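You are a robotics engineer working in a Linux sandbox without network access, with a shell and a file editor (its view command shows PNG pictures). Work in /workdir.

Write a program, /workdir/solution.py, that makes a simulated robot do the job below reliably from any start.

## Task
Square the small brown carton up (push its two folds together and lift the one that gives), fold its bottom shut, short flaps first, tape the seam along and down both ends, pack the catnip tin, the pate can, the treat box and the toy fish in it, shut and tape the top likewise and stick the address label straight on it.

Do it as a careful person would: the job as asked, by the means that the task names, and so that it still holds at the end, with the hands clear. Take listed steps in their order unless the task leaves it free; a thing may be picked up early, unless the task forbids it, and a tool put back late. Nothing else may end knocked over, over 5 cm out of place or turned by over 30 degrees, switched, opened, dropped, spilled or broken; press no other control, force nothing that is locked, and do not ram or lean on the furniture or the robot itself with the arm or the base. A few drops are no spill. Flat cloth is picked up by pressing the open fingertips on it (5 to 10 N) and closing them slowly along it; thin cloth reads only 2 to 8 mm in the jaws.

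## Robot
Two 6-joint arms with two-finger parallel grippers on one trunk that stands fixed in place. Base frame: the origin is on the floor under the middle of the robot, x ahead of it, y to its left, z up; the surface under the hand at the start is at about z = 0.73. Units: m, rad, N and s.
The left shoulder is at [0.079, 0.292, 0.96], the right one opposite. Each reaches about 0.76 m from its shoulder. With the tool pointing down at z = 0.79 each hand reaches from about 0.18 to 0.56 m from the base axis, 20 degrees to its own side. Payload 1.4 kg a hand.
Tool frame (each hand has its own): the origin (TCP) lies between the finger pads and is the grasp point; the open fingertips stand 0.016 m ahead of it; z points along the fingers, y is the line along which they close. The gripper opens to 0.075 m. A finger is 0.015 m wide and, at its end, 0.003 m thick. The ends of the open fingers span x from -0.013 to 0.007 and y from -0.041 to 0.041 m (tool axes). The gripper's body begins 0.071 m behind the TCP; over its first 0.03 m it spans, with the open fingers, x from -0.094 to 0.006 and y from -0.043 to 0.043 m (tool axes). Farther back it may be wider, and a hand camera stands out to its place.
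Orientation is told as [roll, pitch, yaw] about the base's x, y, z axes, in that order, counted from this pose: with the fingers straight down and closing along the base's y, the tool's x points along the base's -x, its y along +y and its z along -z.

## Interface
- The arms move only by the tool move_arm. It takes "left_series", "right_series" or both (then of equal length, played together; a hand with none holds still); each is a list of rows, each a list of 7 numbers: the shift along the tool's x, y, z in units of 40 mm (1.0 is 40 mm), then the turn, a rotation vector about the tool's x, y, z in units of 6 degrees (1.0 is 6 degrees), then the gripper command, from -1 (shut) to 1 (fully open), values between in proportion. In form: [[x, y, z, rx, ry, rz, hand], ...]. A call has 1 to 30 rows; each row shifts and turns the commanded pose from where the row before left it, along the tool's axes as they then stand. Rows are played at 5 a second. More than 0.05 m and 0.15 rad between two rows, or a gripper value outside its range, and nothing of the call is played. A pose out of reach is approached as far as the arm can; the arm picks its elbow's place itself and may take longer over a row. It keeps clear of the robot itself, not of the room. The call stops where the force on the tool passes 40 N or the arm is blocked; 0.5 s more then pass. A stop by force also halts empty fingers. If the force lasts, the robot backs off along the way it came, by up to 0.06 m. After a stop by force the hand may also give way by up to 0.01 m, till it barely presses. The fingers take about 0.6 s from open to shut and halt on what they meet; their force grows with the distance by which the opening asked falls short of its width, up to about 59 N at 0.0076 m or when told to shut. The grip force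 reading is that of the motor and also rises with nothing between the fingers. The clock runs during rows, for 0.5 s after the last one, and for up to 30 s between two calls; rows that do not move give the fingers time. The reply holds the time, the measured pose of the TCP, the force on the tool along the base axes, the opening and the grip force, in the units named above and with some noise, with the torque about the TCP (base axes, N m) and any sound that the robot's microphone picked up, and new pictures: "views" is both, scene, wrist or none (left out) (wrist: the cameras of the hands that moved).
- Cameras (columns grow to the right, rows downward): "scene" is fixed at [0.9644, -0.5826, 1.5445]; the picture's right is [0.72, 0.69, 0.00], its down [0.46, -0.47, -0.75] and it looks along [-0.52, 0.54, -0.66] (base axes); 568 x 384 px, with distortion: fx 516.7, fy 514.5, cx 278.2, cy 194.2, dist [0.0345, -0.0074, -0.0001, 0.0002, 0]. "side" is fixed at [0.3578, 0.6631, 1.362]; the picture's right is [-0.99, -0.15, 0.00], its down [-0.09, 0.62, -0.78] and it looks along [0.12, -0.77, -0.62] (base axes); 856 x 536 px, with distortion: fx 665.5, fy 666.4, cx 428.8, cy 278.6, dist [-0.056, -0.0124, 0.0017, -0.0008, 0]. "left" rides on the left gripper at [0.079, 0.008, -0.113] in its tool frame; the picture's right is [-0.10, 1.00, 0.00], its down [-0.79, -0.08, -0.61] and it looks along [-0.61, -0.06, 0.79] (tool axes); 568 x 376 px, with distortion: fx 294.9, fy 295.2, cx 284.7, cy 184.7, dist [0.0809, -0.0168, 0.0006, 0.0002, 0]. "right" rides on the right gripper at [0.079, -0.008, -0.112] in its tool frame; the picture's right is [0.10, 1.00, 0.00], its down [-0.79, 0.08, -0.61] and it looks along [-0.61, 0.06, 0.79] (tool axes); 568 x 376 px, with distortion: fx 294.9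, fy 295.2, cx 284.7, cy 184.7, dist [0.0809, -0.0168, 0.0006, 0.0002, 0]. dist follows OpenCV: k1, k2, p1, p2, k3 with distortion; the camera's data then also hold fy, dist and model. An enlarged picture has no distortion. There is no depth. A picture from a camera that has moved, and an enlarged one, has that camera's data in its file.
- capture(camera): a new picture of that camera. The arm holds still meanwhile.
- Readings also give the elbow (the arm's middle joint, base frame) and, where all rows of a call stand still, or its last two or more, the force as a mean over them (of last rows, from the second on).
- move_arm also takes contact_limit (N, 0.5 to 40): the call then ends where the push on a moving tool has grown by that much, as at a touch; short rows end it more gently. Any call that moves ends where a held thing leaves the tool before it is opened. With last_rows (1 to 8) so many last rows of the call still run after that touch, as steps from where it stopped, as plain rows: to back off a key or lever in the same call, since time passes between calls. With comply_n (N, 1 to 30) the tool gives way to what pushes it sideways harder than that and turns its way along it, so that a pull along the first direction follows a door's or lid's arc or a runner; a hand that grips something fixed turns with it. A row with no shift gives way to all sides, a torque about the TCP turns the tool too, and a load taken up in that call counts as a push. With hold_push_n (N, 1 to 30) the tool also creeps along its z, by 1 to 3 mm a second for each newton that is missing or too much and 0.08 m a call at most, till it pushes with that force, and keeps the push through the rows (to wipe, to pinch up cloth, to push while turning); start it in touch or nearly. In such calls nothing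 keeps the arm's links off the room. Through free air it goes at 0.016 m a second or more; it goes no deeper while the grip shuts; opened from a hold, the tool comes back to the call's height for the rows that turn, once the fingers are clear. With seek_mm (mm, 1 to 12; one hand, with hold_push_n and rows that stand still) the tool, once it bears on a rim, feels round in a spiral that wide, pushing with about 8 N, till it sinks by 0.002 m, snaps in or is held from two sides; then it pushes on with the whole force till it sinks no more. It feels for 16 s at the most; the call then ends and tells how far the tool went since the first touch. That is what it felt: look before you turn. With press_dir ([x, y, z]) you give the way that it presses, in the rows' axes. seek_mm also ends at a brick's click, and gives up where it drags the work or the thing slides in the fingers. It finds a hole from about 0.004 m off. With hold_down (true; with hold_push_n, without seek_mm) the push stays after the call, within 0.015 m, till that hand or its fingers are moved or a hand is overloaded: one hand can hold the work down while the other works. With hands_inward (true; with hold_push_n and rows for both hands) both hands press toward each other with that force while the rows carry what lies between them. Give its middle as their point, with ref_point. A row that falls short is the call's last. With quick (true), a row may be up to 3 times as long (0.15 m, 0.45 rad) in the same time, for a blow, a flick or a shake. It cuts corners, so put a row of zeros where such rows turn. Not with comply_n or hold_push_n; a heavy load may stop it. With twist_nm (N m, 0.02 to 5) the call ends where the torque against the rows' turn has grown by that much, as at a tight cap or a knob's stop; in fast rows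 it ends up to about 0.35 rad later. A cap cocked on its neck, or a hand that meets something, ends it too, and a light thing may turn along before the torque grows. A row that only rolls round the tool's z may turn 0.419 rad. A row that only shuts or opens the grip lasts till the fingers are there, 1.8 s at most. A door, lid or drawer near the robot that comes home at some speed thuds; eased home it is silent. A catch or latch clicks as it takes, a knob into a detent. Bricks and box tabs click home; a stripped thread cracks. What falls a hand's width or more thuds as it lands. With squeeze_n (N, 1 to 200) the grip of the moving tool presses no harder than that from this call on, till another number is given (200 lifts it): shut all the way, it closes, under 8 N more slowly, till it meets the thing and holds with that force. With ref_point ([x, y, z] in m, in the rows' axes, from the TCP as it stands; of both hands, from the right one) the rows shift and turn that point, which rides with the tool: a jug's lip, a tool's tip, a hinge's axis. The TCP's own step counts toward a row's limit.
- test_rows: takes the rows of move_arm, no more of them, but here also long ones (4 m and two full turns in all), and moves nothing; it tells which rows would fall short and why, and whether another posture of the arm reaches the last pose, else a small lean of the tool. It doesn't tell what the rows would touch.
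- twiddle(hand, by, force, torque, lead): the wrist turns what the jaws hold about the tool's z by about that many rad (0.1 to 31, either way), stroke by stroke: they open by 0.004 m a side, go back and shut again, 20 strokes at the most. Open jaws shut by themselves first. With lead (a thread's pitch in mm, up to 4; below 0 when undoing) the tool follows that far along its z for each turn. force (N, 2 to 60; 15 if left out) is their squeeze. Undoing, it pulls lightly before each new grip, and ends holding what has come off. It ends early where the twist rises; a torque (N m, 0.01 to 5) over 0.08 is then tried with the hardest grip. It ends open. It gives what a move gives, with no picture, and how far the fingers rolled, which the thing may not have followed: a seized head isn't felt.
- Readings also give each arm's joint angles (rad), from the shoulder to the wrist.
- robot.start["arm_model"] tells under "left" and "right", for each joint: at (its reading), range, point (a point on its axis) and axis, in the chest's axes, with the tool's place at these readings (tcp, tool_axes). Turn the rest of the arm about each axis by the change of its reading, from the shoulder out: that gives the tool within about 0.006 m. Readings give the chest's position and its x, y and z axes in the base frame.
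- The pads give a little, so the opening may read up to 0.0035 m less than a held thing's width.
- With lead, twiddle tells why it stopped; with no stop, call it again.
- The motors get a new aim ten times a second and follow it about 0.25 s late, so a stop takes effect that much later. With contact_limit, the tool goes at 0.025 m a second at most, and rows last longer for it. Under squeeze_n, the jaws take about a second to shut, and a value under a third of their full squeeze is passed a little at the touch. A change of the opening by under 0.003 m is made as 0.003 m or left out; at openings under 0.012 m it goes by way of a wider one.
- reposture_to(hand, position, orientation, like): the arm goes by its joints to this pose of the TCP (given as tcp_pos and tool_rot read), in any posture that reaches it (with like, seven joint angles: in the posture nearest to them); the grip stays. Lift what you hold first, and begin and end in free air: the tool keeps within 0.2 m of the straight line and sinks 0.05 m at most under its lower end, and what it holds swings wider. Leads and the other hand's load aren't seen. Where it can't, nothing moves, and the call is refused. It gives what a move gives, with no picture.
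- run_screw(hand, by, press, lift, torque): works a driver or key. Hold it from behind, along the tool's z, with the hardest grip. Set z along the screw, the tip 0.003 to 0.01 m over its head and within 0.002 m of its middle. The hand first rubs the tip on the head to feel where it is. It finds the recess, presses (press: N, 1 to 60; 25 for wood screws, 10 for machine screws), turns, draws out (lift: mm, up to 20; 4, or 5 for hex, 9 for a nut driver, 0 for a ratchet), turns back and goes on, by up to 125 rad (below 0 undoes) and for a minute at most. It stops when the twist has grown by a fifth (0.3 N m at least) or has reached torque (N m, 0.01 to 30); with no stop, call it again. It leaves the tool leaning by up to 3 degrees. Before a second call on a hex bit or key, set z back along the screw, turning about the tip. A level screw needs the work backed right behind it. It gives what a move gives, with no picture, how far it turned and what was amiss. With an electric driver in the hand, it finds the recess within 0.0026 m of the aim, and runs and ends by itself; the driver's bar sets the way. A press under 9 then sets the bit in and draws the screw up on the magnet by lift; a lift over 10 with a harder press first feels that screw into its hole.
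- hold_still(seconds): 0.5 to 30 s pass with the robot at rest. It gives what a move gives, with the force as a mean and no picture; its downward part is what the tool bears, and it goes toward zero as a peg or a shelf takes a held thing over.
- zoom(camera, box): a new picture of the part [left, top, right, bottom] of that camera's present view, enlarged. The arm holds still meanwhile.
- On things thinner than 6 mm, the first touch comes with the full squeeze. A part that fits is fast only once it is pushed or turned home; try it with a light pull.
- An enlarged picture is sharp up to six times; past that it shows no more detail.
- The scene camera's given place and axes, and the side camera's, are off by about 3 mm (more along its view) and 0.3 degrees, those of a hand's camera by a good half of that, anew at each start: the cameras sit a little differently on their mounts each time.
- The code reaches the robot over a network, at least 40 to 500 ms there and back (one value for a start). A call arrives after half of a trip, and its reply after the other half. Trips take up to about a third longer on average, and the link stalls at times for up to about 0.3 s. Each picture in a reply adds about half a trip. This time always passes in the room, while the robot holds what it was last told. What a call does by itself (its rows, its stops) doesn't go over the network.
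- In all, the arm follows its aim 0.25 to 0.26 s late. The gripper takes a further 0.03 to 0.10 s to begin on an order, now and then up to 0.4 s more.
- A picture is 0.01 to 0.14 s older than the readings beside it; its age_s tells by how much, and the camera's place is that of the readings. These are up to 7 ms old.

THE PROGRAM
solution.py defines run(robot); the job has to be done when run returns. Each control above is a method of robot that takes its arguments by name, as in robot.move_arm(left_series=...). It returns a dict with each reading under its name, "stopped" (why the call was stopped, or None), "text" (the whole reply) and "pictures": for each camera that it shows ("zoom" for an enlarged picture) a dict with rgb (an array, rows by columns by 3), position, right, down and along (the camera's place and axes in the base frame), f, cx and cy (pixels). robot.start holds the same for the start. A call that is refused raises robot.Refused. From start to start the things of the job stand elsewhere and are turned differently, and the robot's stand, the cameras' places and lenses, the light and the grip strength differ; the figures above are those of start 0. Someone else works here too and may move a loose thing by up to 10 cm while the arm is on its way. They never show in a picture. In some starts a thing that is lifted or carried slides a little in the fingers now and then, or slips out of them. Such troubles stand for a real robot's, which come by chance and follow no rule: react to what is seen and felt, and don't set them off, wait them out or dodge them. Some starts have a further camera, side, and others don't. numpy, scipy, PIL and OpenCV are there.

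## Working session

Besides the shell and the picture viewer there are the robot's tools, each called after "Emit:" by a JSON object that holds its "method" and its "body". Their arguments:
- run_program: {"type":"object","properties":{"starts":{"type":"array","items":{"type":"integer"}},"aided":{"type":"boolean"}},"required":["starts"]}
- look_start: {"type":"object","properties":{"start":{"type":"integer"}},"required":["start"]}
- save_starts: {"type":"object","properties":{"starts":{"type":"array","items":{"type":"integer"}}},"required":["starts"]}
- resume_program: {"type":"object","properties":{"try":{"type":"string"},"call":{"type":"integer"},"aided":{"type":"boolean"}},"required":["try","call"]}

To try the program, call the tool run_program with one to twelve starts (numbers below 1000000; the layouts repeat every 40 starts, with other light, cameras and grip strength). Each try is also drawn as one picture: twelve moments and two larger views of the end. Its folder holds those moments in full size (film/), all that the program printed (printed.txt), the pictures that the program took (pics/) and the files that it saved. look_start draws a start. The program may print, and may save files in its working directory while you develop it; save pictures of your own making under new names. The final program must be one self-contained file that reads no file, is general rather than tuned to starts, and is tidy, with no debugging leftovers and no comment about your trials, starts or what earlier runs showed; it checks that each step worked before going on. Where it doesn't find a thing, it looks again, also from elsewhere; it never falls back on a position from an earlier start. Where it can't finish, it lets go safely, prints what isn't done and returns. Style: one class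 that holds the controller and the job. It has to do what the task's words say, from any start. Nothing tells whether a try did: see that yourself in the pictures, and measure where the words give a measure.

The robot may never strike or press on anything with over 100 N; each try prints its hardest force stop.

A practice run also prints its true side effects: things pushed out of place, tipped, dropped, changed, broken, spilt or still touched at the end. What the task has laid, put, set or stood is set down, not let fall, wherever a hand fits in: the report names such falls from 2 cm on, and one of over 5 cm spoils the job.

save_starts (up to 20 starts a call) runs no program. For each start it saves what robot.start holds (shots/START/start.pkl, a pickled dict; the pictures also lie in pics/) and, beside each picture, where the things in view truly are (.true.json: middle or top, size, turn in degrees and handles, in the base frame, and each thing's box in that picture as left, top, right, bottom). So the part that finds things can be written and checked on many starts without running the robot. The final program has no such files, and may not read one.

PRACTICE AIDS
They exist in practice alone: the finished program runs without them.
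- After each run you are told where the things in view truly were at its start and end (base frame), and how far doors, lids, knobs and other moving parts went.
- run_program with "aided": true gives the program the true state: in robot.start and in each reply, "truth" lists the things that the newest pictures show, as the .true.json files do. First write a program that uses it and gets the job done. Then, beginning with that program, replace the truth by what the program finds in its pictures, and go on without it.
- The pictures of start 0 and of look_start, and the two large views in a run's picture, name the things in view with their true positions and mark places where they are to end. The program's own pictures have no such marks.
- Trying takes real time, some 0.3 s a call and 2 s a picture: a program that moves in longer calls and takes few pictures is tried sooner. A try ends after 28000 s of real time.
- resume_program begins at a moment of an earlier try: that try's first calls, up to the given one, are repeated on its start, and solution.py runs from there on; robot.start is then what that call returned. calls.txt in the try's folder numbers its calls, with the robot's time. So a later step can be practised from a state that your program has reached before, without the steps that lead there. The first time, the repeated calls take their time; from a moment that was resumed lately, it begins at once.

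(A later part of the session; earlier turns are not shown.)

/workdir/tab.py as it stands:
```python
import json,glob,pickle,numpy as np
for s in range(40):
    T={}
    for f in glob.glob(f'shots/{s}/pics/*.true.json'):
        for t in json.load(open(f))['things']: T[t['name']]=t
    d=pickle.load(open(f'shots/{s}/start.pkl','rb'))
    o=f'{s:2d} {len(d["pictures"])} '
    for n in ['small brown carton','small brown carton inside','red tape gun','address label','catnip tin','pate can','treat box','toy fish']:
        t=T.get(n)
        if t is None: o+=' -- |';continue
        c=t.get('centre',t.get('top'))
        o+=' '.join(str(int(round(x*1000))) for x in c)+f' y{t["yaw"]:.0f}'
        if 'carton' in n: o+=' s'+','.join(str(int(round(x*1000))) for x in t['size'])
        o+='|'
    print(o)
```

```bash
cd /workdir; ls -R runs/003_start0; cat runs/003_start0/calls.txt; head -c 1500 runs/003_start0/printed.txt
```

```text
runs/003_start0:
calls.txt
film
film.png
pics
printed.txt
solution.py

runs/003_start0/film:
00_0s.png
01_0s.png
02_0s.png
03_0s.png
04_0s.png
05_0s.png
06_1s.png
07_1s.png
08_1s.png
09_1s.png
10_1s.png
11_1s.png

runs/003_start0/pics:
000_left.json
000_left.png
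000_right.json
000_right.png
000_scene.json
000_scene.png
000_side.json
000_side.png
001_zoom.json
001_zoom.png
002_zoom.json
002_zoom.png
003_zoom.json
003_zoom.png
004_zoom.json
004_zoom.png
005_zoom.json
005_zoom.png
006_zoom.json
006_zoom.png
007_zoom.json
007_zoom.png
1 0.2 s zoom
2 0.3 s zoom
3 0.4 s zoom
4 0.5 s zoom
5 0.5 s zoom
6 0.6 s zoom
7 0.7 s zoom
{'position': array([0.3578, 0.6631, 1.362 ]), 'right': array([-0.989 , -0.1477,  0.    ]), 'down': array([-0.092 ,  0.616 , -0.7823]), 'along': array([ 0.1156, -0.7738, -0.6229]), 'f': 887.1, 'cx': 624.9, 'cy': 260.4, 'age_s': 0.057, 'rgb': (537, 856, 3)}
1.33 times; it has an f, cx and cy of its own
[{'name': 'small brown carton', 'centre': [0.46, 0.14, 0.734], 'size': [0.21, 0.101, 0.004], 'yaw': -90.0, 'tilt': 0, 'foot_top_z': [0.732, 0.735]}, {'name': 'catnip tin', 'centre': [0.368, -0.196, 0.75], 'size': [0.048, 0.047, 0.036], 'yaw': 91.0, 'tilt': 0, 'foot_top_z': [0.732, 0.768]}, {'name': 'small brown carton inside', 'top': [0.415, 0.14, 0.81], 'size': [0.198, 0.138], 'yaw': -90.0}, {'name': 'pate can', 'centre': [0.418, -0.288, 0.747], 'size': [0.053, 0.052, 0.03], 'yaw': -147.0, 'tilt': 0, 'foot_top_z': [0.732, 0.762]}, {'name': 'treat box', 'centre': [0.448, -0.195, 0.748], 'size': [0.045, 0.075, 0.032], 'yaw': -87.0, 'tilt': 0, 'foot_top_z': [0.732, 0.764]}, {'name': 'toy fish', 'centre': [0.657, -0.101, 0.743], 'size': [0.074, 0.034, 0.022], 'yaw': -46.0, 'tilt': 0, 'foot_top_z': [0.732, 0.754]}, {'name': 'address label', 'centre': [0.59, -0.24, 0.807], 'size': [0.076, 0.114, 0.0], 'yaw': -90.0, 'tilt': 0, 'foot_top_z': [0.806, 0.808]}, {'name': 'small brown carton left bottom flap', 'centre': [0.375, 0.17, 0.74], 'handles': [[0.345, 0.146, 0.741]], 'moves': 'turns', 'axis': [0.0, -1.0, 0.03], 'pivot':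 [0.413, 0.17, 0.74], 'now': 0.0, 'shut_open': [90.0, 0.0]}, {'n
```

View /workdir/runs/003_start0/pics/001_zoom.png

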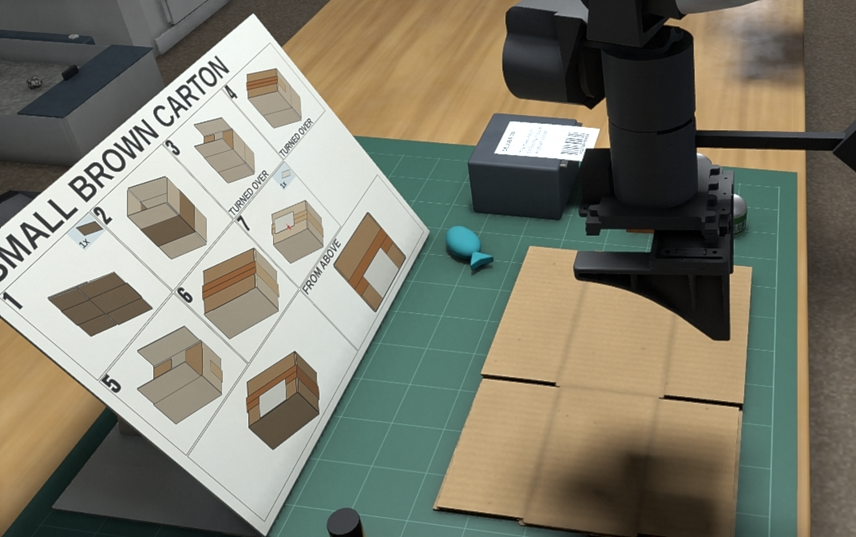

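```bash
cd /workdir; cat > mont.py <<'E'
import sys,cv2,numpy as np
def mont(files,cols=3,w=568,out='pics/m.png',label=True):
    ims=[]
    for f in files:
        im=cv2.imread(f) if isinstance(f,str) else f
        h=int(im.shape[0]*w/im.shape[1]); im=cv2.resize(im,(w,h),interpolation=cv2.INTER_AREA if w<im.shape[1] else cv2.INTER_CUBIC)
        if label and isinstance(f,str): cv2.putText(im,f.split('/')[-1][:-4]+' '+f.split('/')[1].split('_')[-1],(3,12),0,0.45,(0,255,255),1)
        ims.append(im)
    H=max(i.shape[0] for i in ims)
    ims=[np.pad(i,((0,H-i.shape[0]),(0,0),(0,0))) for i in ims]
    while len(ims)%cols: ims.append(np.zeros_like(ims[0]))
    cv2.imwrite(out,np.vstack([np.hstack(ims[i:i+cols]) for i in range(0,len(ims),cols)]))
if __name__=='__main__':
    mont(sys.argv[3:],int(sys.argv[1]),int(sys.argv[2]))
E
python3 mont.py 3 568 runs/003_start0/pics/00[2-7]_zoom.png
```

```text
(no output)
```

View /workdir/pics/m.png

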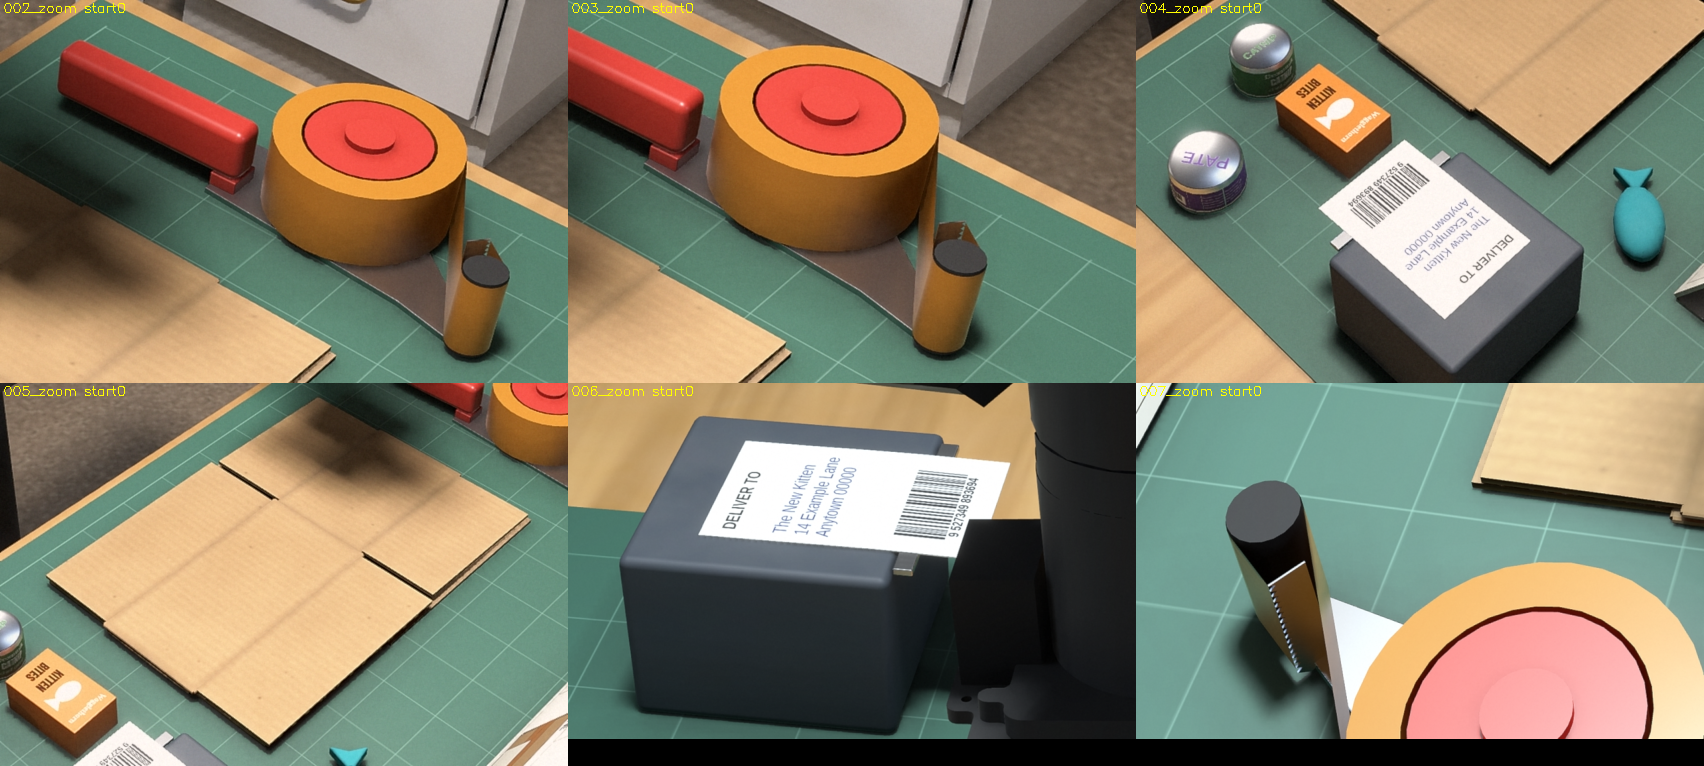

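```bash
cd /workdir; cat > solution.py <<'E'
import numpy as np, cv2
def run(robot):
    r=robot.zoom(camera='side',box=[0,200,150,340])
    r=robot.zoom(camera='side',box=[90,120,230,230])
    r=robot.zoom(camera='side',box=[150,210,280,330])
    r=robot.zoom(camera='side',box=[50,265,210,410])
    for i in range(3):
        r=robot.move_arm(left_series=[[0,0,0,0,0,0,1]]*2,views='none')
        print(r['time'],r['left_tcp_pos'],r['left_tool_rot'],r['left_contact_force'])
    for d in (1,-1,1,-1):
        r=robot.move_arm(left_series=[[0,0,-d*.5,0,0,0,1]]*4,views='none')
        print(r['time'],r['left_tcp_pos'],r['left_tool_rot'],r['left_contact_force'])
    for d in (1,-1,1,-1):
        r=robot.move_arm(left_series=[[0,d*.5,0,0,0,0,1]]*4,views='none')
        print(r['time'],r['left_tcp_pos'],r['left_tool_rot'],r['left_contact_force'])
    for d in (1,)*8:
        r=robot.move_arm(left_series=[[0,d*.025,0,0,0,0,1]],views='none')
        print(r['time'],r['left_tcp_pos'],r['left_tool_rot'],r['left_contact_force'])
    print(r['text'], list(r.keys()))
    r=robot.test_rows(left_series=[[-5,0,0,0,0,0,1]]*3)
    print(r)
E
python3 -c "
import importlib
for m in ['mujoco','numba','torch','sklearn','matplotlib','skimage','scipy','cv2','numpy']:
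    try: print(m, importlib.import_module(m).__version__)
    except Exception as e: print(m,'no')
"; which gcc g++ cc
```

```text
mujoco 3.10.0
numba no
torch no
sklearn no
matplotlib no
skimage no
scipy 1.16.1
cv2 4.12.0
numpy 2.3.5which: no gcc in (/usr/local/sbin:/usr/local/bin:/usr/sbin:/usr/bin:/sbin:/bin)
which: no g++ in (/usr/local/sbin:/usr/local/bin:/usr/sbin:/usr/bin:/sbin:/bin)
which: no cc in (/usr/local/sbin:/usr/local/bin:/usr/sbin:/usr/bin:/sbin:/bin)
```

Emit:
{"method": "run_program", "body": {"starts": [0]}}

```text
start 0: the program ran to its end; ended at 21 s after 24 calls; force stops 0; side effects: none; picture: runs/004_start0/film.png
truly, at the start (base frame, m): small brown carton middle [0.46, 0.14, 0.734], turned -90.0 degrees; catnip tin middle [0.368, -0.196, 0.75], turned 91.0 degrees; small brown carton inside top [0.415, 0.14, 0.81], turned -90.0 degrees; pate can middle [0.418, -0.288, 0.747], turned -147.0 degrees; treat box middle [0.448, -0.195, 0.748], turned -87.0 degrees; toy fish middle [0.657, -0.101, 0.743], turned -46.0 degrees; address label middle [0.59, -0.24, 0.807], turned -90.0 degrees; small brown carton left bottom flap middle [0.375, 0.17, 0.74], turned to 0.0 degrees (shut 90.0, open 0.0); small brown carton front bottom flap middle [0.371, 0.14, 0.734], turned to 0.0 degrees (shut 90.0, open 0.0); small brown carton left wall middle [0.46, 0.17, 0.74], turned to 2.0 degrees (shut 90.0, open 0.0); small brown carton back bottom flap middle [0.371, -0.01, 0.743], turned to 0.0 degrees (shut 90.0, open 0.0); small brown carton left top flap middle [0.545, 0.17, 0.74], turned to 0.0 degrees (shut 90.0, open 0.0); small brown carton front top flap middle [0.549, 0.14, 0.734], turned to 0.0 degrees (shut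 90.0, open 0.0); small brown carton back wall middle [0.46, -0.01, 0.743], turned to 178.0 degrees (shut 90.0, open 0.0); small brown carton right bottom flap middle [0.375, -0.04, 0.736], turned to -0.0 degrees (shut 90.0, open 0.0); red tape gun middle [0.489, 0.344, 0.761], turned 2.0 degrees
truly, at the end (base frame, m): small brown carton middle [0.46, 0.14, 0.734], turned -90.0 degrees; catnip tin middle [0.368, -0.196, 0.75], turned 91.0 degrees; small brown carton inside top [0.415, 0.14, 0.81], turned -90.0 degrees; pate can middle [0.418, -0.288, 0.747], turned -147.0 degrees; treat box middle [0.448, -0.195, 0.748], turned -87.0 degrees; toy fish middle [0.657, -0.101, 0.743], turned -46.0 degrees; address label middle [0.59, -0.24, 0.807], turned -90.0 degrees; small brown carton left bottom flap middle [0.375, 0.17, 0.74], turned to 0.0 degrees (shut 90.0, open 0.0); small brown carton front bottom flap middle [0.371, 0.14, 0.734], turned to 0.0 degrees (shut 90.0, open 0.0); small brown carton left wall middle [0.46, 0.17, 0.74], turned to 2.0 degrees (shut 90.0, open 0.0); small brown carton left top flap middle [0.545, 0.17, 0.74], turned to 0.0 degrees (shut 90.0, open 0.0); small brown carton back bottom flap middle [0.371, -0.01, 0.743], turned to 0.0 degrees (shut 90.0, open 0.0); small brown carton front top flap middle [0.549, 0.14, 0.734], turned to 0.0 degrees (shut 90.0, open 0.0); small brown carton back wall middle [0.46, -0.01, 0.743], turned to 178.0 degrees (shut 90.0, open 0.0); red tape gun middle [0.489, 0.344, 0.761], turned 2.0 degrees; small brown carton right bottom flap middle [0.375, -0.04, 0.736], turned to -0.0 degrees (shut 90.0, open 0.0)
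truly, parts that move: small brown carton left bottom flap turns from 90 (shut) to 0 (open) degrees: 0 at the start, 0 to 0 on the way, 0 at the end; small brown carton front bottom flap turns from 90 (shut) to 0 (open) degrees: 0 at the start, 0 to 0 on the way, 0 at the end; small brown carton left wall turns from 90 (shut) to 0 (open) degrees: 2 at the start, 2 to 2 on the way, 2 at the end; small brown carton back bottom flap turns from 90 (shut) to 0 (open) degrees: 0 at the start, 0 to 0 on the way, 0 at the end; small brown carton left top flap turns from 90 (shut) to 0 (open) degrees: 0 at the start, 0 to 0 on the way, 0 at the end; small brown carton front top flap turns from 90 (shut) to 0 (open) degrees: 0 at the start, 0 to 0 on the way, 0 at the end; small brown carton back wall turns from 90 (shut) to 0 (open) degrees: 178 at the start, 178 to 178 on the way, 178 at the end; small brown carton right bottom flap turns from 90 (shut) to 0 (open) degrees: -0 at the start, -0 to -0 on the way, -0 at the end
-2.8]
8.8 [0.3586, 0.1631, 0.9407] [0.011, -0.004, -0.012] [0.9, -1.6, 0.4]
10.2 [0.3619, 0.2401, 0.9329] [0.016, 0.009, 0.004] [3.9, -0.6, -0.1]
11.5 [0.3619, 0.162, 0.9391] [0.0, -0.03, -0.035] [-2.9, 1.5, -2.1]
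13.1 [0.3632, 0.2402, 0.9356] [0.014, 0.005, 0.005] [2.9, -0.4, 0.2]
14.4 [0.3603, 0.1654, 0.939] [0.0, -0.028, -0.033] [-3.7, 0.4, -0.9]
15.2 [0.36, 0.1652, 0.9387] [0.002, -0.026, -0.025] [-3.6, 2.2, -0.2]
15.9 [0.36, 0.1652, 0.9387] [0.002, -0.025, -0.025] [-3.4, 1.5, -1.0]
16.7 [0.3602, 0.1656, 0.9387] [0.002, -0.026, -0.023] [-2.9, 1.0, -0.8]
17.5 [0.3604, 0.1662, 0.9386] [0.002, -0.026, -0.021] [-1.2, -0.1, -0.6]
18.2 [0.3604, 0.1662, 0.9387] [0.002, -0.026, -0.021] [-1.2, 0.7, -0.7]
19.0 [0.3605, 0.1665, 0.9387] [0.002, -0.026, -0.021] [-1.4, 0.1, -0.5]
19.8 [0.3607, 0.1671, 0.9388] [0.002, -0.026, -0.02] [-1.5, 0.1, -0.1]
20.5 [0.3614, 0.1684, 0.9388] [0.002, -0.026, -0.016] [-1.3, 0.2, -0.1]
time: 20.5
left_tcp_pos: [0.3614, 0.1684, 0.9388]
left_tool_rot: [0.002, -0.026, -0.016]
left_contact_force: [-1.3, 0.2, -0.1]
left_torque: [0.02, -0.04, 0.0]
left_opening: 0.0749
left_grasp_force: 0.1
left_joint angles: [0.372, 0.361, 0.0, 1.557, 1.201, 1.581, 0.354]
left_elbow: [0.1657, 0.2589, 1.2069]
right_tcp_pos: [0.3175, -0.5349, 0.947]
right_tool_rot: [-0.012, -0.004, -0.013]
right_contact_force: [0.1, 0.4, 0.2]
right_torque: [0.0, 0.0, -0.01]
right_opening: 0.0749
right_grasp_force: 0.1
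right_joint angles: [-0.66, 0.422, 0.0, 1.442, 1.267, 1.58, -0.648]
right_elbow: [0.1611, -0.3791, 1.2011]
left joints allow a turn about the tool's z of: [2.443, -1.745]
chest position: [0.0001, 0.0, 0.96]
chest axes: [[1.0, 0.0, 0.0], [0.0, 1.0, 0.0], [0.0, 0.0, 1.0]] ['stopped', 'text', 'time', 'left_tcp_pos', 'left_tool_rot', 'left_contact_force', 'left_torque', 'left_opening', 'left_grasp_force', 'left_joint angles', 'left_elbow', 'right_tcp_pos', 'right_tool_rot', 'right_contact_force', 'right_torque', 'right_opening', 'right_grasp_force', 'right_joint angles', 'right_elbow', "left joints allow a turn about the tool's z of", 'chest position', 'chest axes', 'pictures']
{'stopped': None, 'text': 'left hand would fall short: row 1, 2, 3 (row 1: joint 4 at its end (1 is at the shoulder); short by 0.085 m and 0.0 rad; no clear posture reaches the last pose from here)', 'left hand would fall short': 'row 1, 2, 3 (row 1: joint 4 at its end (1 is at the shoulder); short by 0.085 m and 0.0 rad; no clear posture reaches the last pose from here)', 'pictures': {}}
```

```bash
cd /workdir; head -8 runs/004_start0/printed.txt; python3 mont.py 2 700 runs/004_start0/pics/00[1-4]_zoom.png
```

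```text
1.4 [0.3609, 0.1612, 0.9483] [0.007, -0.013, -0.014] [-0.4, 0.3, 0.1]
2.4 [0.3609, 0.1612, 0.9483] [0.007, -0.013, -0.014] [0.9, -1.4, 0.0]
3.4 [0.3609, 0.1612, 0.9483] [0.007, -0.013, -0.014] [-0.4, 0.5, 0.7]
4.7 [0.374, 0.1553, 1.0181] [-0.026, -0.096, -0.014] [-2.6, 2.2, -2.0]
6.1 [0.3564, 0.1622, 0.9394] [0.013, 0.004, -0.016] [1.0, 0.2, 1.2]
7.5 [0.3721, 0.1558, 1.0155] [-0.023, -0.086, -0.016] [-3.2, 1.0, -2.8]
8.8 [0.3586, 0.1631, 0.9407] [0.011, -0.004, -0.012] [0.9, -1.6, 0.4]
10.2 [0.3619, 0.2401, 0.9329] [0.016, 0.009, 0.004] [3.9, -0.6, -0.1]
```

View /workdir/pics/m.png

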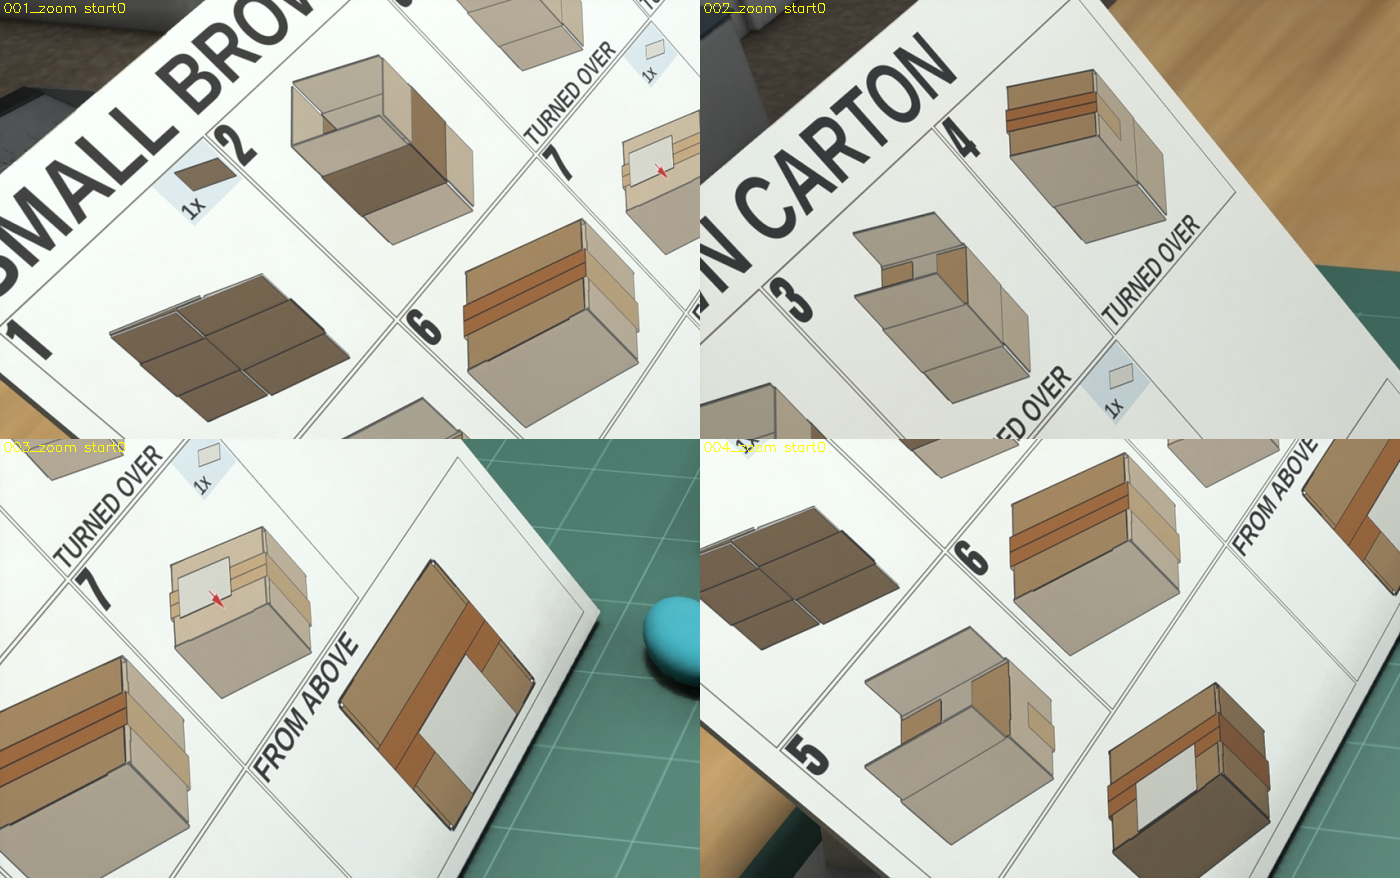

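```bash
cd /workdir; cat > geo.py <<'E'
import json,glob,pickle,numpy as np,cv2
def loadpic(png):
    d=json.load(open(png[:-4]+'.json')); d['rgb']=cv2.imread(png)[:,:,::-1].copy()
    for k in ('position','right','down','along'): d[k]=np.array(d[k])
    return d
def project(p,P):
    R=np.array([p['right'],p['down'],p['along']]); X=(np.asarray(P,float)-p['position'])@R.T
    z=np.maximum(X[...,2],1e-3); x=X[...,0]/z; y=X[...,1]/z
    k=p.get('dist'); r2=x*x+y*y
    if k is not None:
        r2c=np.minimum(r2,2.0); g=1+k[0]*r2c+k[1]*r2c**2
        x,y=x*g+2*k[2]*x*y+k[3]*(r2+2*x*x), y*g+k[2]*(r2+2*y*y)+2*k[3]*x*y
    return np.stack([p['f']*x+p['cx'],p.get('fy',p['f'])*y+p['cy']],-1)
def ortho(p,z=0.732,x=(0.15,0.95),y=(-0.5,0.65),res=0.002):
    xs=np.arange(x[1],x[0],-res); ys=np.arange(y[1],y[0],-res)
    X,Y=np.meshgrid(xs,ys,indexing='ij'); uv=project(p,np.stack([X,Y,X*0+z],-1)).astype(np.float32)
    return cv2.remap(p['rgb'][:,:,::-1].copy(),uv[...,0],uv[...,1],cv2.INTER_LINEAR)
def truth(s):
    T={}
    for f in glob.glob(f'shots/{s}/pics/*.true.json'):
        for t in json.load(open(f))['things']: T[t['name']]=t
    return T
def start(s): return pickle.load(open(f'shots/{s}/start.pkl','rb'))
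E
python3 -c "
from geo import *
from mont import mont
ims=[]
for s in (0,3,8):
    d=start(s)
    for c in ('scene','side','left'):
        im=ortho(d['pictures'][c])
        for n,t in truth(s).items():
            if 'centre' in t and 'flap' not in n: cv2.circle(im,(int((0.65-t['centre'][1])/.002),int((.95-t['centre'][0])/.002)),2,(0,0,255),-1)
        ims.append(im)
mont(ims,3,575)
for s in range(40):
    d=start(s)
    print(s,*[(c,d['pictures'][c]['position'].round(2).tolist(),d['pictures'][c]['rgb'].shape[:2],round(d['pictures'][c]['f'])) for c in ('scene','side')],d['pictures']['left']['rgb'].shape[:2],round(d['pictures']['left']['f']),np.round(d['left_tcp_pos'],2),np.round(d['right_tcp_pos'],2)) if s<14 else 0
"
```

```text
0 ('scene', [0.96, -0.58, 1.54], (384, 568), 517) ('side', [0.36, 0.66, 1.36], (536, 856), 666) (376, 568) 295 [0.36 0.16 0.95] [ 0.32 -0.53  0.95]
1 ('scene', [0.08, -0.55, 1.65], (384, 568), 403) ('side', [0.16, 0.66, 1.47], (536, 856), 707) (376, 568) 295 [0.35 0.18 0.95] [ 0.28 -0.45  0.96]
2 ('scene', [0.28, 0.61, 1.4], (384, 568), 458) ('side', [0.94, -0.04, 1.56], (536, 856), 606) (376, 568) 295 [0.27 0.03 0.98] [ 0.32 -0.24  1.02]
3 ('scene', [1.02, -0.34, 1.44], (384, 568), 418) ('side', [-0.05, 0.68, 1.44], (536, 856), 707) (376, 568) 295 [0.28 0.18 1.01] [ 0.32 -0.1   0.95]
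4 ('scene', [-0.31, 1.19, 1.93], (384, 568), 517) ('side', [1.09, 0.02, 1.48], (536, 856), 707) (376, 568) 295 [0.32 0.22 0.99] [ 0.37 -0.46  0.95]
5 ('scene', [0.41, 0.72, 1.4], (384, 568), 479) ('side', [0.49, -0.69, 1.71], (536, 856), 707) (376, 568) 295 [0.32 0.11 0.95] [ 0.3  -0.55  0.95]
6 ('scene', [0.21, 1.24, 2.01], (384, 568), 517) ('side', [0.01, -0.46, 1.62], (536, 856), 547) (376, 568) 295 [0.33 0.22 0.95] [ 0.35 -0.48  0.95]
7 ('scene', [0.31, 0.53, 1.52], (384, 568), 517) ('side', [0.86, -0.42, 1.62], (536, 856), 618) (376, 568) 295 [0.27 0.03 0.97] [ 0.31 -0.24  0.97]
8 ('scene', [0.0, 0.94, 1.53], (384, 568), 517) ('side', [0.84, 0.36, 1.63], (536, 856), 511) (376, 568) 295 [0.26 0.08 0.98] [ 0.33 -0.22  0.95]
9 ('scene', [0.87, -0.53, 1.55], (384, 568), 511) ('side', [0.03, 0.75, 1.85], (536, 856), 707) (376, 568) 295 [0.35 0.18 0.95] [ 0.27 -0.45  0.98]
10 ('scene', [-0.04, 0.96, 1.52], (384, 568), 517) ('side', [1.03, 0.35, 1.48], (536, 856), 548) (376, 568) 295 [0.37 0.2  0.95] [ 0.32 -0.1   0.95]
11 ('scene', [0.1, 1.05, 1.68], (384, 568), 517) ('side', [0.7, 0.57, 1.64], (536, 856), 502) (376, 568) 295 [0.29 0.27 0.94] [ 0.38 -0.43  0.95]
12 ('scene', [1.13, 0.46, 1.47], (384, 568), 442) ('side', [-0.65, 0.71, 1.92], (536, 856), 707) (376, 568) 295 [0.36 0.17 0.95] [ 0.36 -0.16  0.95]
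13 ('scene', [1.0, -0.43, 1.59], (384, 568), 498) ('side', [0.22, 0.5, 1.54], (536, 856), 678) (376, 568) 295 [0.27 0.06 1.  ] [ 0.23 -0.5   1.01]
```

View /workdir/pics/m.png

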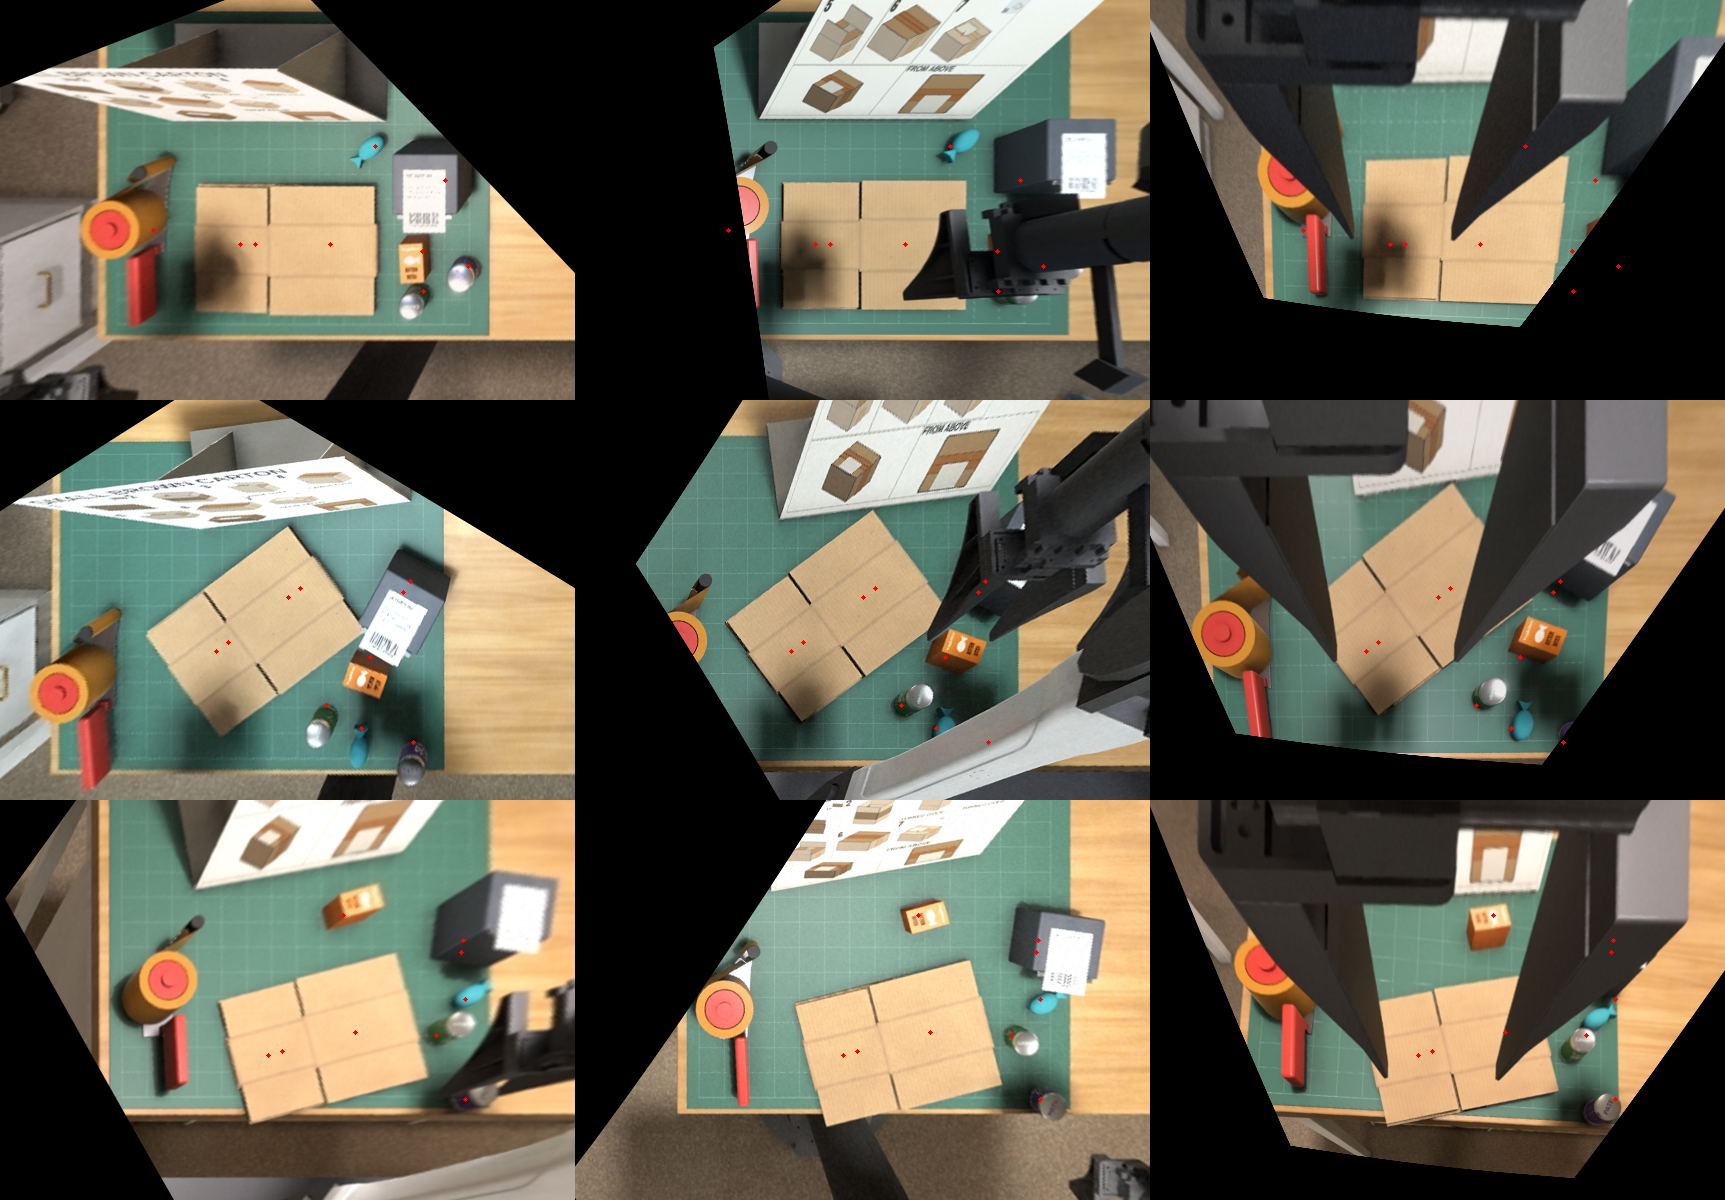

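```bash
cd /workdir; mkdir -p dev
cat > kin.py <<'E'
import numpy as np, cv2
from scipy.spatial.transform import Rotation
SIDES=('left','right')
SIGN={'left':1.0,'right':-1.0}
LOW=np.array([-2.5,-1.535,0.26,-1.535,-1.535,-2.059]); HIGH=np.array([2.5,2.059,3.054,1.535,1.535,2.059])
UPPER,FORE,FORE_BEND,WRIST=0.264,0.25224,0.24017,0.0740
HAND=np.array([0.0439,0,0.1663])
def rot(v): return cv2.Rodrigues(np.asarray(v,float))[0]
def rotvec(R): return Rotation.from_matrix(R).as_rotvec()
def pose(p,R):
    T=np.eye(4); T[:3,:3]=R; T[:3,3]=p; return T
DOWN=np.diag([-1.,1,-1])
def read_pose(r,s): return pose(r[s+'_tcp_pos'],Rotation.from_euler('xyz',r[s+'_tool_rot']).as_matrix()@DOWN)
def read_q(r,s):
    a=r[s+'_joint angles']; g=SIGN[s]
    return np.array([-g*a[0],a[1],a[3],a[4],g*(a[5]-np.pi/2),-g*a[6]])
def chain(s,q):
    e=np.array([np.cos(q[0]),np.sin(q[0]),0]); up=np.array([0,0,1.]); n=np.array([-e[1],e[0],0])
    al=lambda t: e*np.sin(t)+up*np.cos(t)
    b=np.array([0.06,0.3*SIGN[s],0.96]); sh=b+0.02*e; el=sh+UPPER*al(q[1]); wr=el+FORE*al(q[1]+q[2]-FORE_BEND)
    psi=q[1]+q[2]+q[3]; d=al(psi); a=al(psi-np.pi/2); w=wr+WRIST*d
    z=d*np.cos(q[4])+n*np.sin(q[4]); y0=n*np.cos(q[4])-d*np.sin(q[4])
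    x=-a*np.cos(q[5])+y0*np.sin(q[5]); y=y0*np.cos(q[5])+a*np.sin(q[5])
    R=np.stack([x,y,z],1)
    return pose(w+R@HAND,R),np.array([b,sh,el,wr,w,w]),np.array([up,n,n,n,a,z])
def fk(s,q): return chain(s,q)[0]
def ik(s,T):
    R=T[:3,:3]; w=T[:3,3]-R@HAND-[0.06,0.3*SIGN[s],0.96]
    phi=np.arctan2(w[1],w[0]); e=np.array([np.cos(phi),np.sin(phi),0]); n=np.array([-e[1],e[0],0])
    z=R[:,2]; beta=np.arcsin(np.clip(z@n,-1,1)); psi=np.arctan2(z@e,z[2])%(2*np.pi)
    a=-e*np.cos(psi)+np.array([0,0,np.sin(psi)]); rho=np.arctan2(R[:,1]@a,-R[:,0]@a)
    r=w@e-0.02-WRIST*np.sin(psi); h=w[2]-WRIST*np.cos(psi)
    c=(r*r+h*h-UPPER**2-FORE**2)/(2*UPPER*FORE)
    bend=np.arccos(np.clip(c,-1,1)) if c<1 else -np.sqrt(2*(c-1))
    q1=np.arctan2(r,h)-np.arctan2(FORE*np.sin(bend),UPPER+FORE*np.cos(bend))
    return np.array([phi,q1,bend+FORE_BEND,psi-q1-bend-FORE_BEND,beta,rho])
def margin(q): return float(np.min(np.minimum(q-LOW,HIGH-q)))
def jac(s,q):
    T,P,A=chain(s,q)
    return np.vstack([np.cross(A,T[:3,3]-P).T,A.T])
E
cat > dev/e1.py <<'E'
import pickle
class B:
    def __init__(s,robot):
        s.robot=robot; s.r=robot.start; s.cmd={h:read_pose(s.r,h) for h in SIDES}; s.log=[]
    def rows(s,h,Ts,g):
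        out=[]
        for T in Ts:
            D=np.linalg.inv(s.cmd[h])@T; out.append([*(D[:3,3]/0.04),*(rotvec(D[:3,:3])/np.radians(6)),g]); s.cmd[h]=T
        return [[float(x) for x in r] for r in out]
    def goq(s,qs,views='none',step=0.1,g=1,still=0):
        q0={h:ik(h,s.cmd[h]) for h in qs}
        n=1
        while True:
            P={h:[fk(h,q0[h]+(qs[h]-q0[h])*i/n) for i in range(n+1)] for h in qs}
            ok=all(np.linalg.norm(a[:3,3]-b[:3,3])<step*.3 and np.linalg.norm(rotvec(a[:3,:3].T@b[:3,:3]))<step for h in qs for a,b in zip(P[h],P[h][1:]))
            if ok: break
            n+=1
        for h in P: P[h]+= [P[h][-1]]*still
        for i in range(1,n+1+still,30):
            s.r=s.robot.move_arm(views=views if i+30>n+still else 'none',**{h+'_series':s.rows(h,P[h][i:i+30],g) for h in qs})
            if s.r['stopped']: print('STOP',s.r['stopped'])
        s.log.append(dict(r={k:v for k,v in s.r.items() if k not in('truth',)},cmd=dict(s.cmd),q0=q0))
def run(robot):
    b=B(robot); rng=np.random.default_rng(1)
    def sample(h):
        while True:
            p=np.array([rng.uniform(.3,.55),rng.uniform(0.12,.36) if h=='left' else rng.uniform(-.3,-.08),rng.uniform(.88,1.05)])
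            R=Rotation.from_euler('ZYXZ',[-SIGN[h]*.3,rng.uniform(-1.0,0.3),rng.uniform(-.7,.7),rng.uniform(-2,2)]).as_matrix()@DOWN
            T=pose(p,R); q=ik(h,T)
            c=p+R@[.079,0,-.113]; al=R@[-.61,0,.79]; up=R@[0.0,0,1]
            v=al+up; hit=c+v*(0.732-c[2])/v[2]
            if margin(q)>.15 and v[2]<-1 and .3<hit[0]<.68 and -.25<hit[1]<.35 and c[2]>.95 and SIGN[h]*(chain(h,q)[1][4][1]-0.02)>0.08 and SIGN[h]*(c[1]-.02)>0.06: return q
    for i in range(36):
        b.goq({h:sample(h) for h in SIDES},views='wrist',g=-1,still=2)
        if i%3==0:
            r=robot.hold_still(seconds=2); b.log[-1]['hold']={k:v for k,v in r.items() if k!='truth'}
    pickle.dump(b.log,open('log.pkl','wb'))
E
cat kin.py dev/e1.py > solution.py
python3 -c "
from kin import *; from geo import *
for s in range(4):
    d=start(s)
    for h in SIDES:
        q=read_q(d,h);T=read_pose(d,h);D=np.linalg.inv(T)@fk(h,q); print(np.round(D[:3,3]*1000,2),np.round(rotvec(D[:3,:3]),4),np.round(ik(h,T)-q,4))
"
```

```text
[ 0.07 -0.09 -0.24] [ 0.001   0.0003 -0.    ] [-0.0002  0.0002  0.0006 -0.0008  0.0011 -0.0002]
[-0.09 -0.17 -0.  ] [ 0.0001 -0.0001 -0.001 ] [ 0.0001 -0.0004  0.0007 -0.0001  0.      0.0011]
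[-0.42  0.54  0.2 ] [-0.0006  0.0002 -0.002 ] [-0.0018 -0.0012  0.0008  0.     -0.0005  0.0002]
[-0.29 -0.18 -0.21] [ 0.002  0.001 -0.002] [-0.0014 -0.0011  0.0018 -0.0007  0.0022  0.0006]
[ 0.01  0.38 -0.26] [-0.0008 -0.0011 -0.    ] [-0.0001  0.0013 -0.0006 -0.0005 -0.0014 -0.    ]
[-0.03  0.36 -0.2 ] [-0.0017 -0.0012 -0.    ] [-0.0004  0.0009  0.      0.0007 -0.0014 -0.0004]
[-0.23  0.01 -0.22] [ 0.0013 -0.0009  0.    ] [-0.0008  0.0004  0.0006  0.0004  0.0008 -0.0009]
[-0.57 -0.16  0.33] [-0.0008 -0.0009 -0.    ] [ 0.0013 -0.0005 -0.0005  0.0022 -0.0001  0.0013]
```

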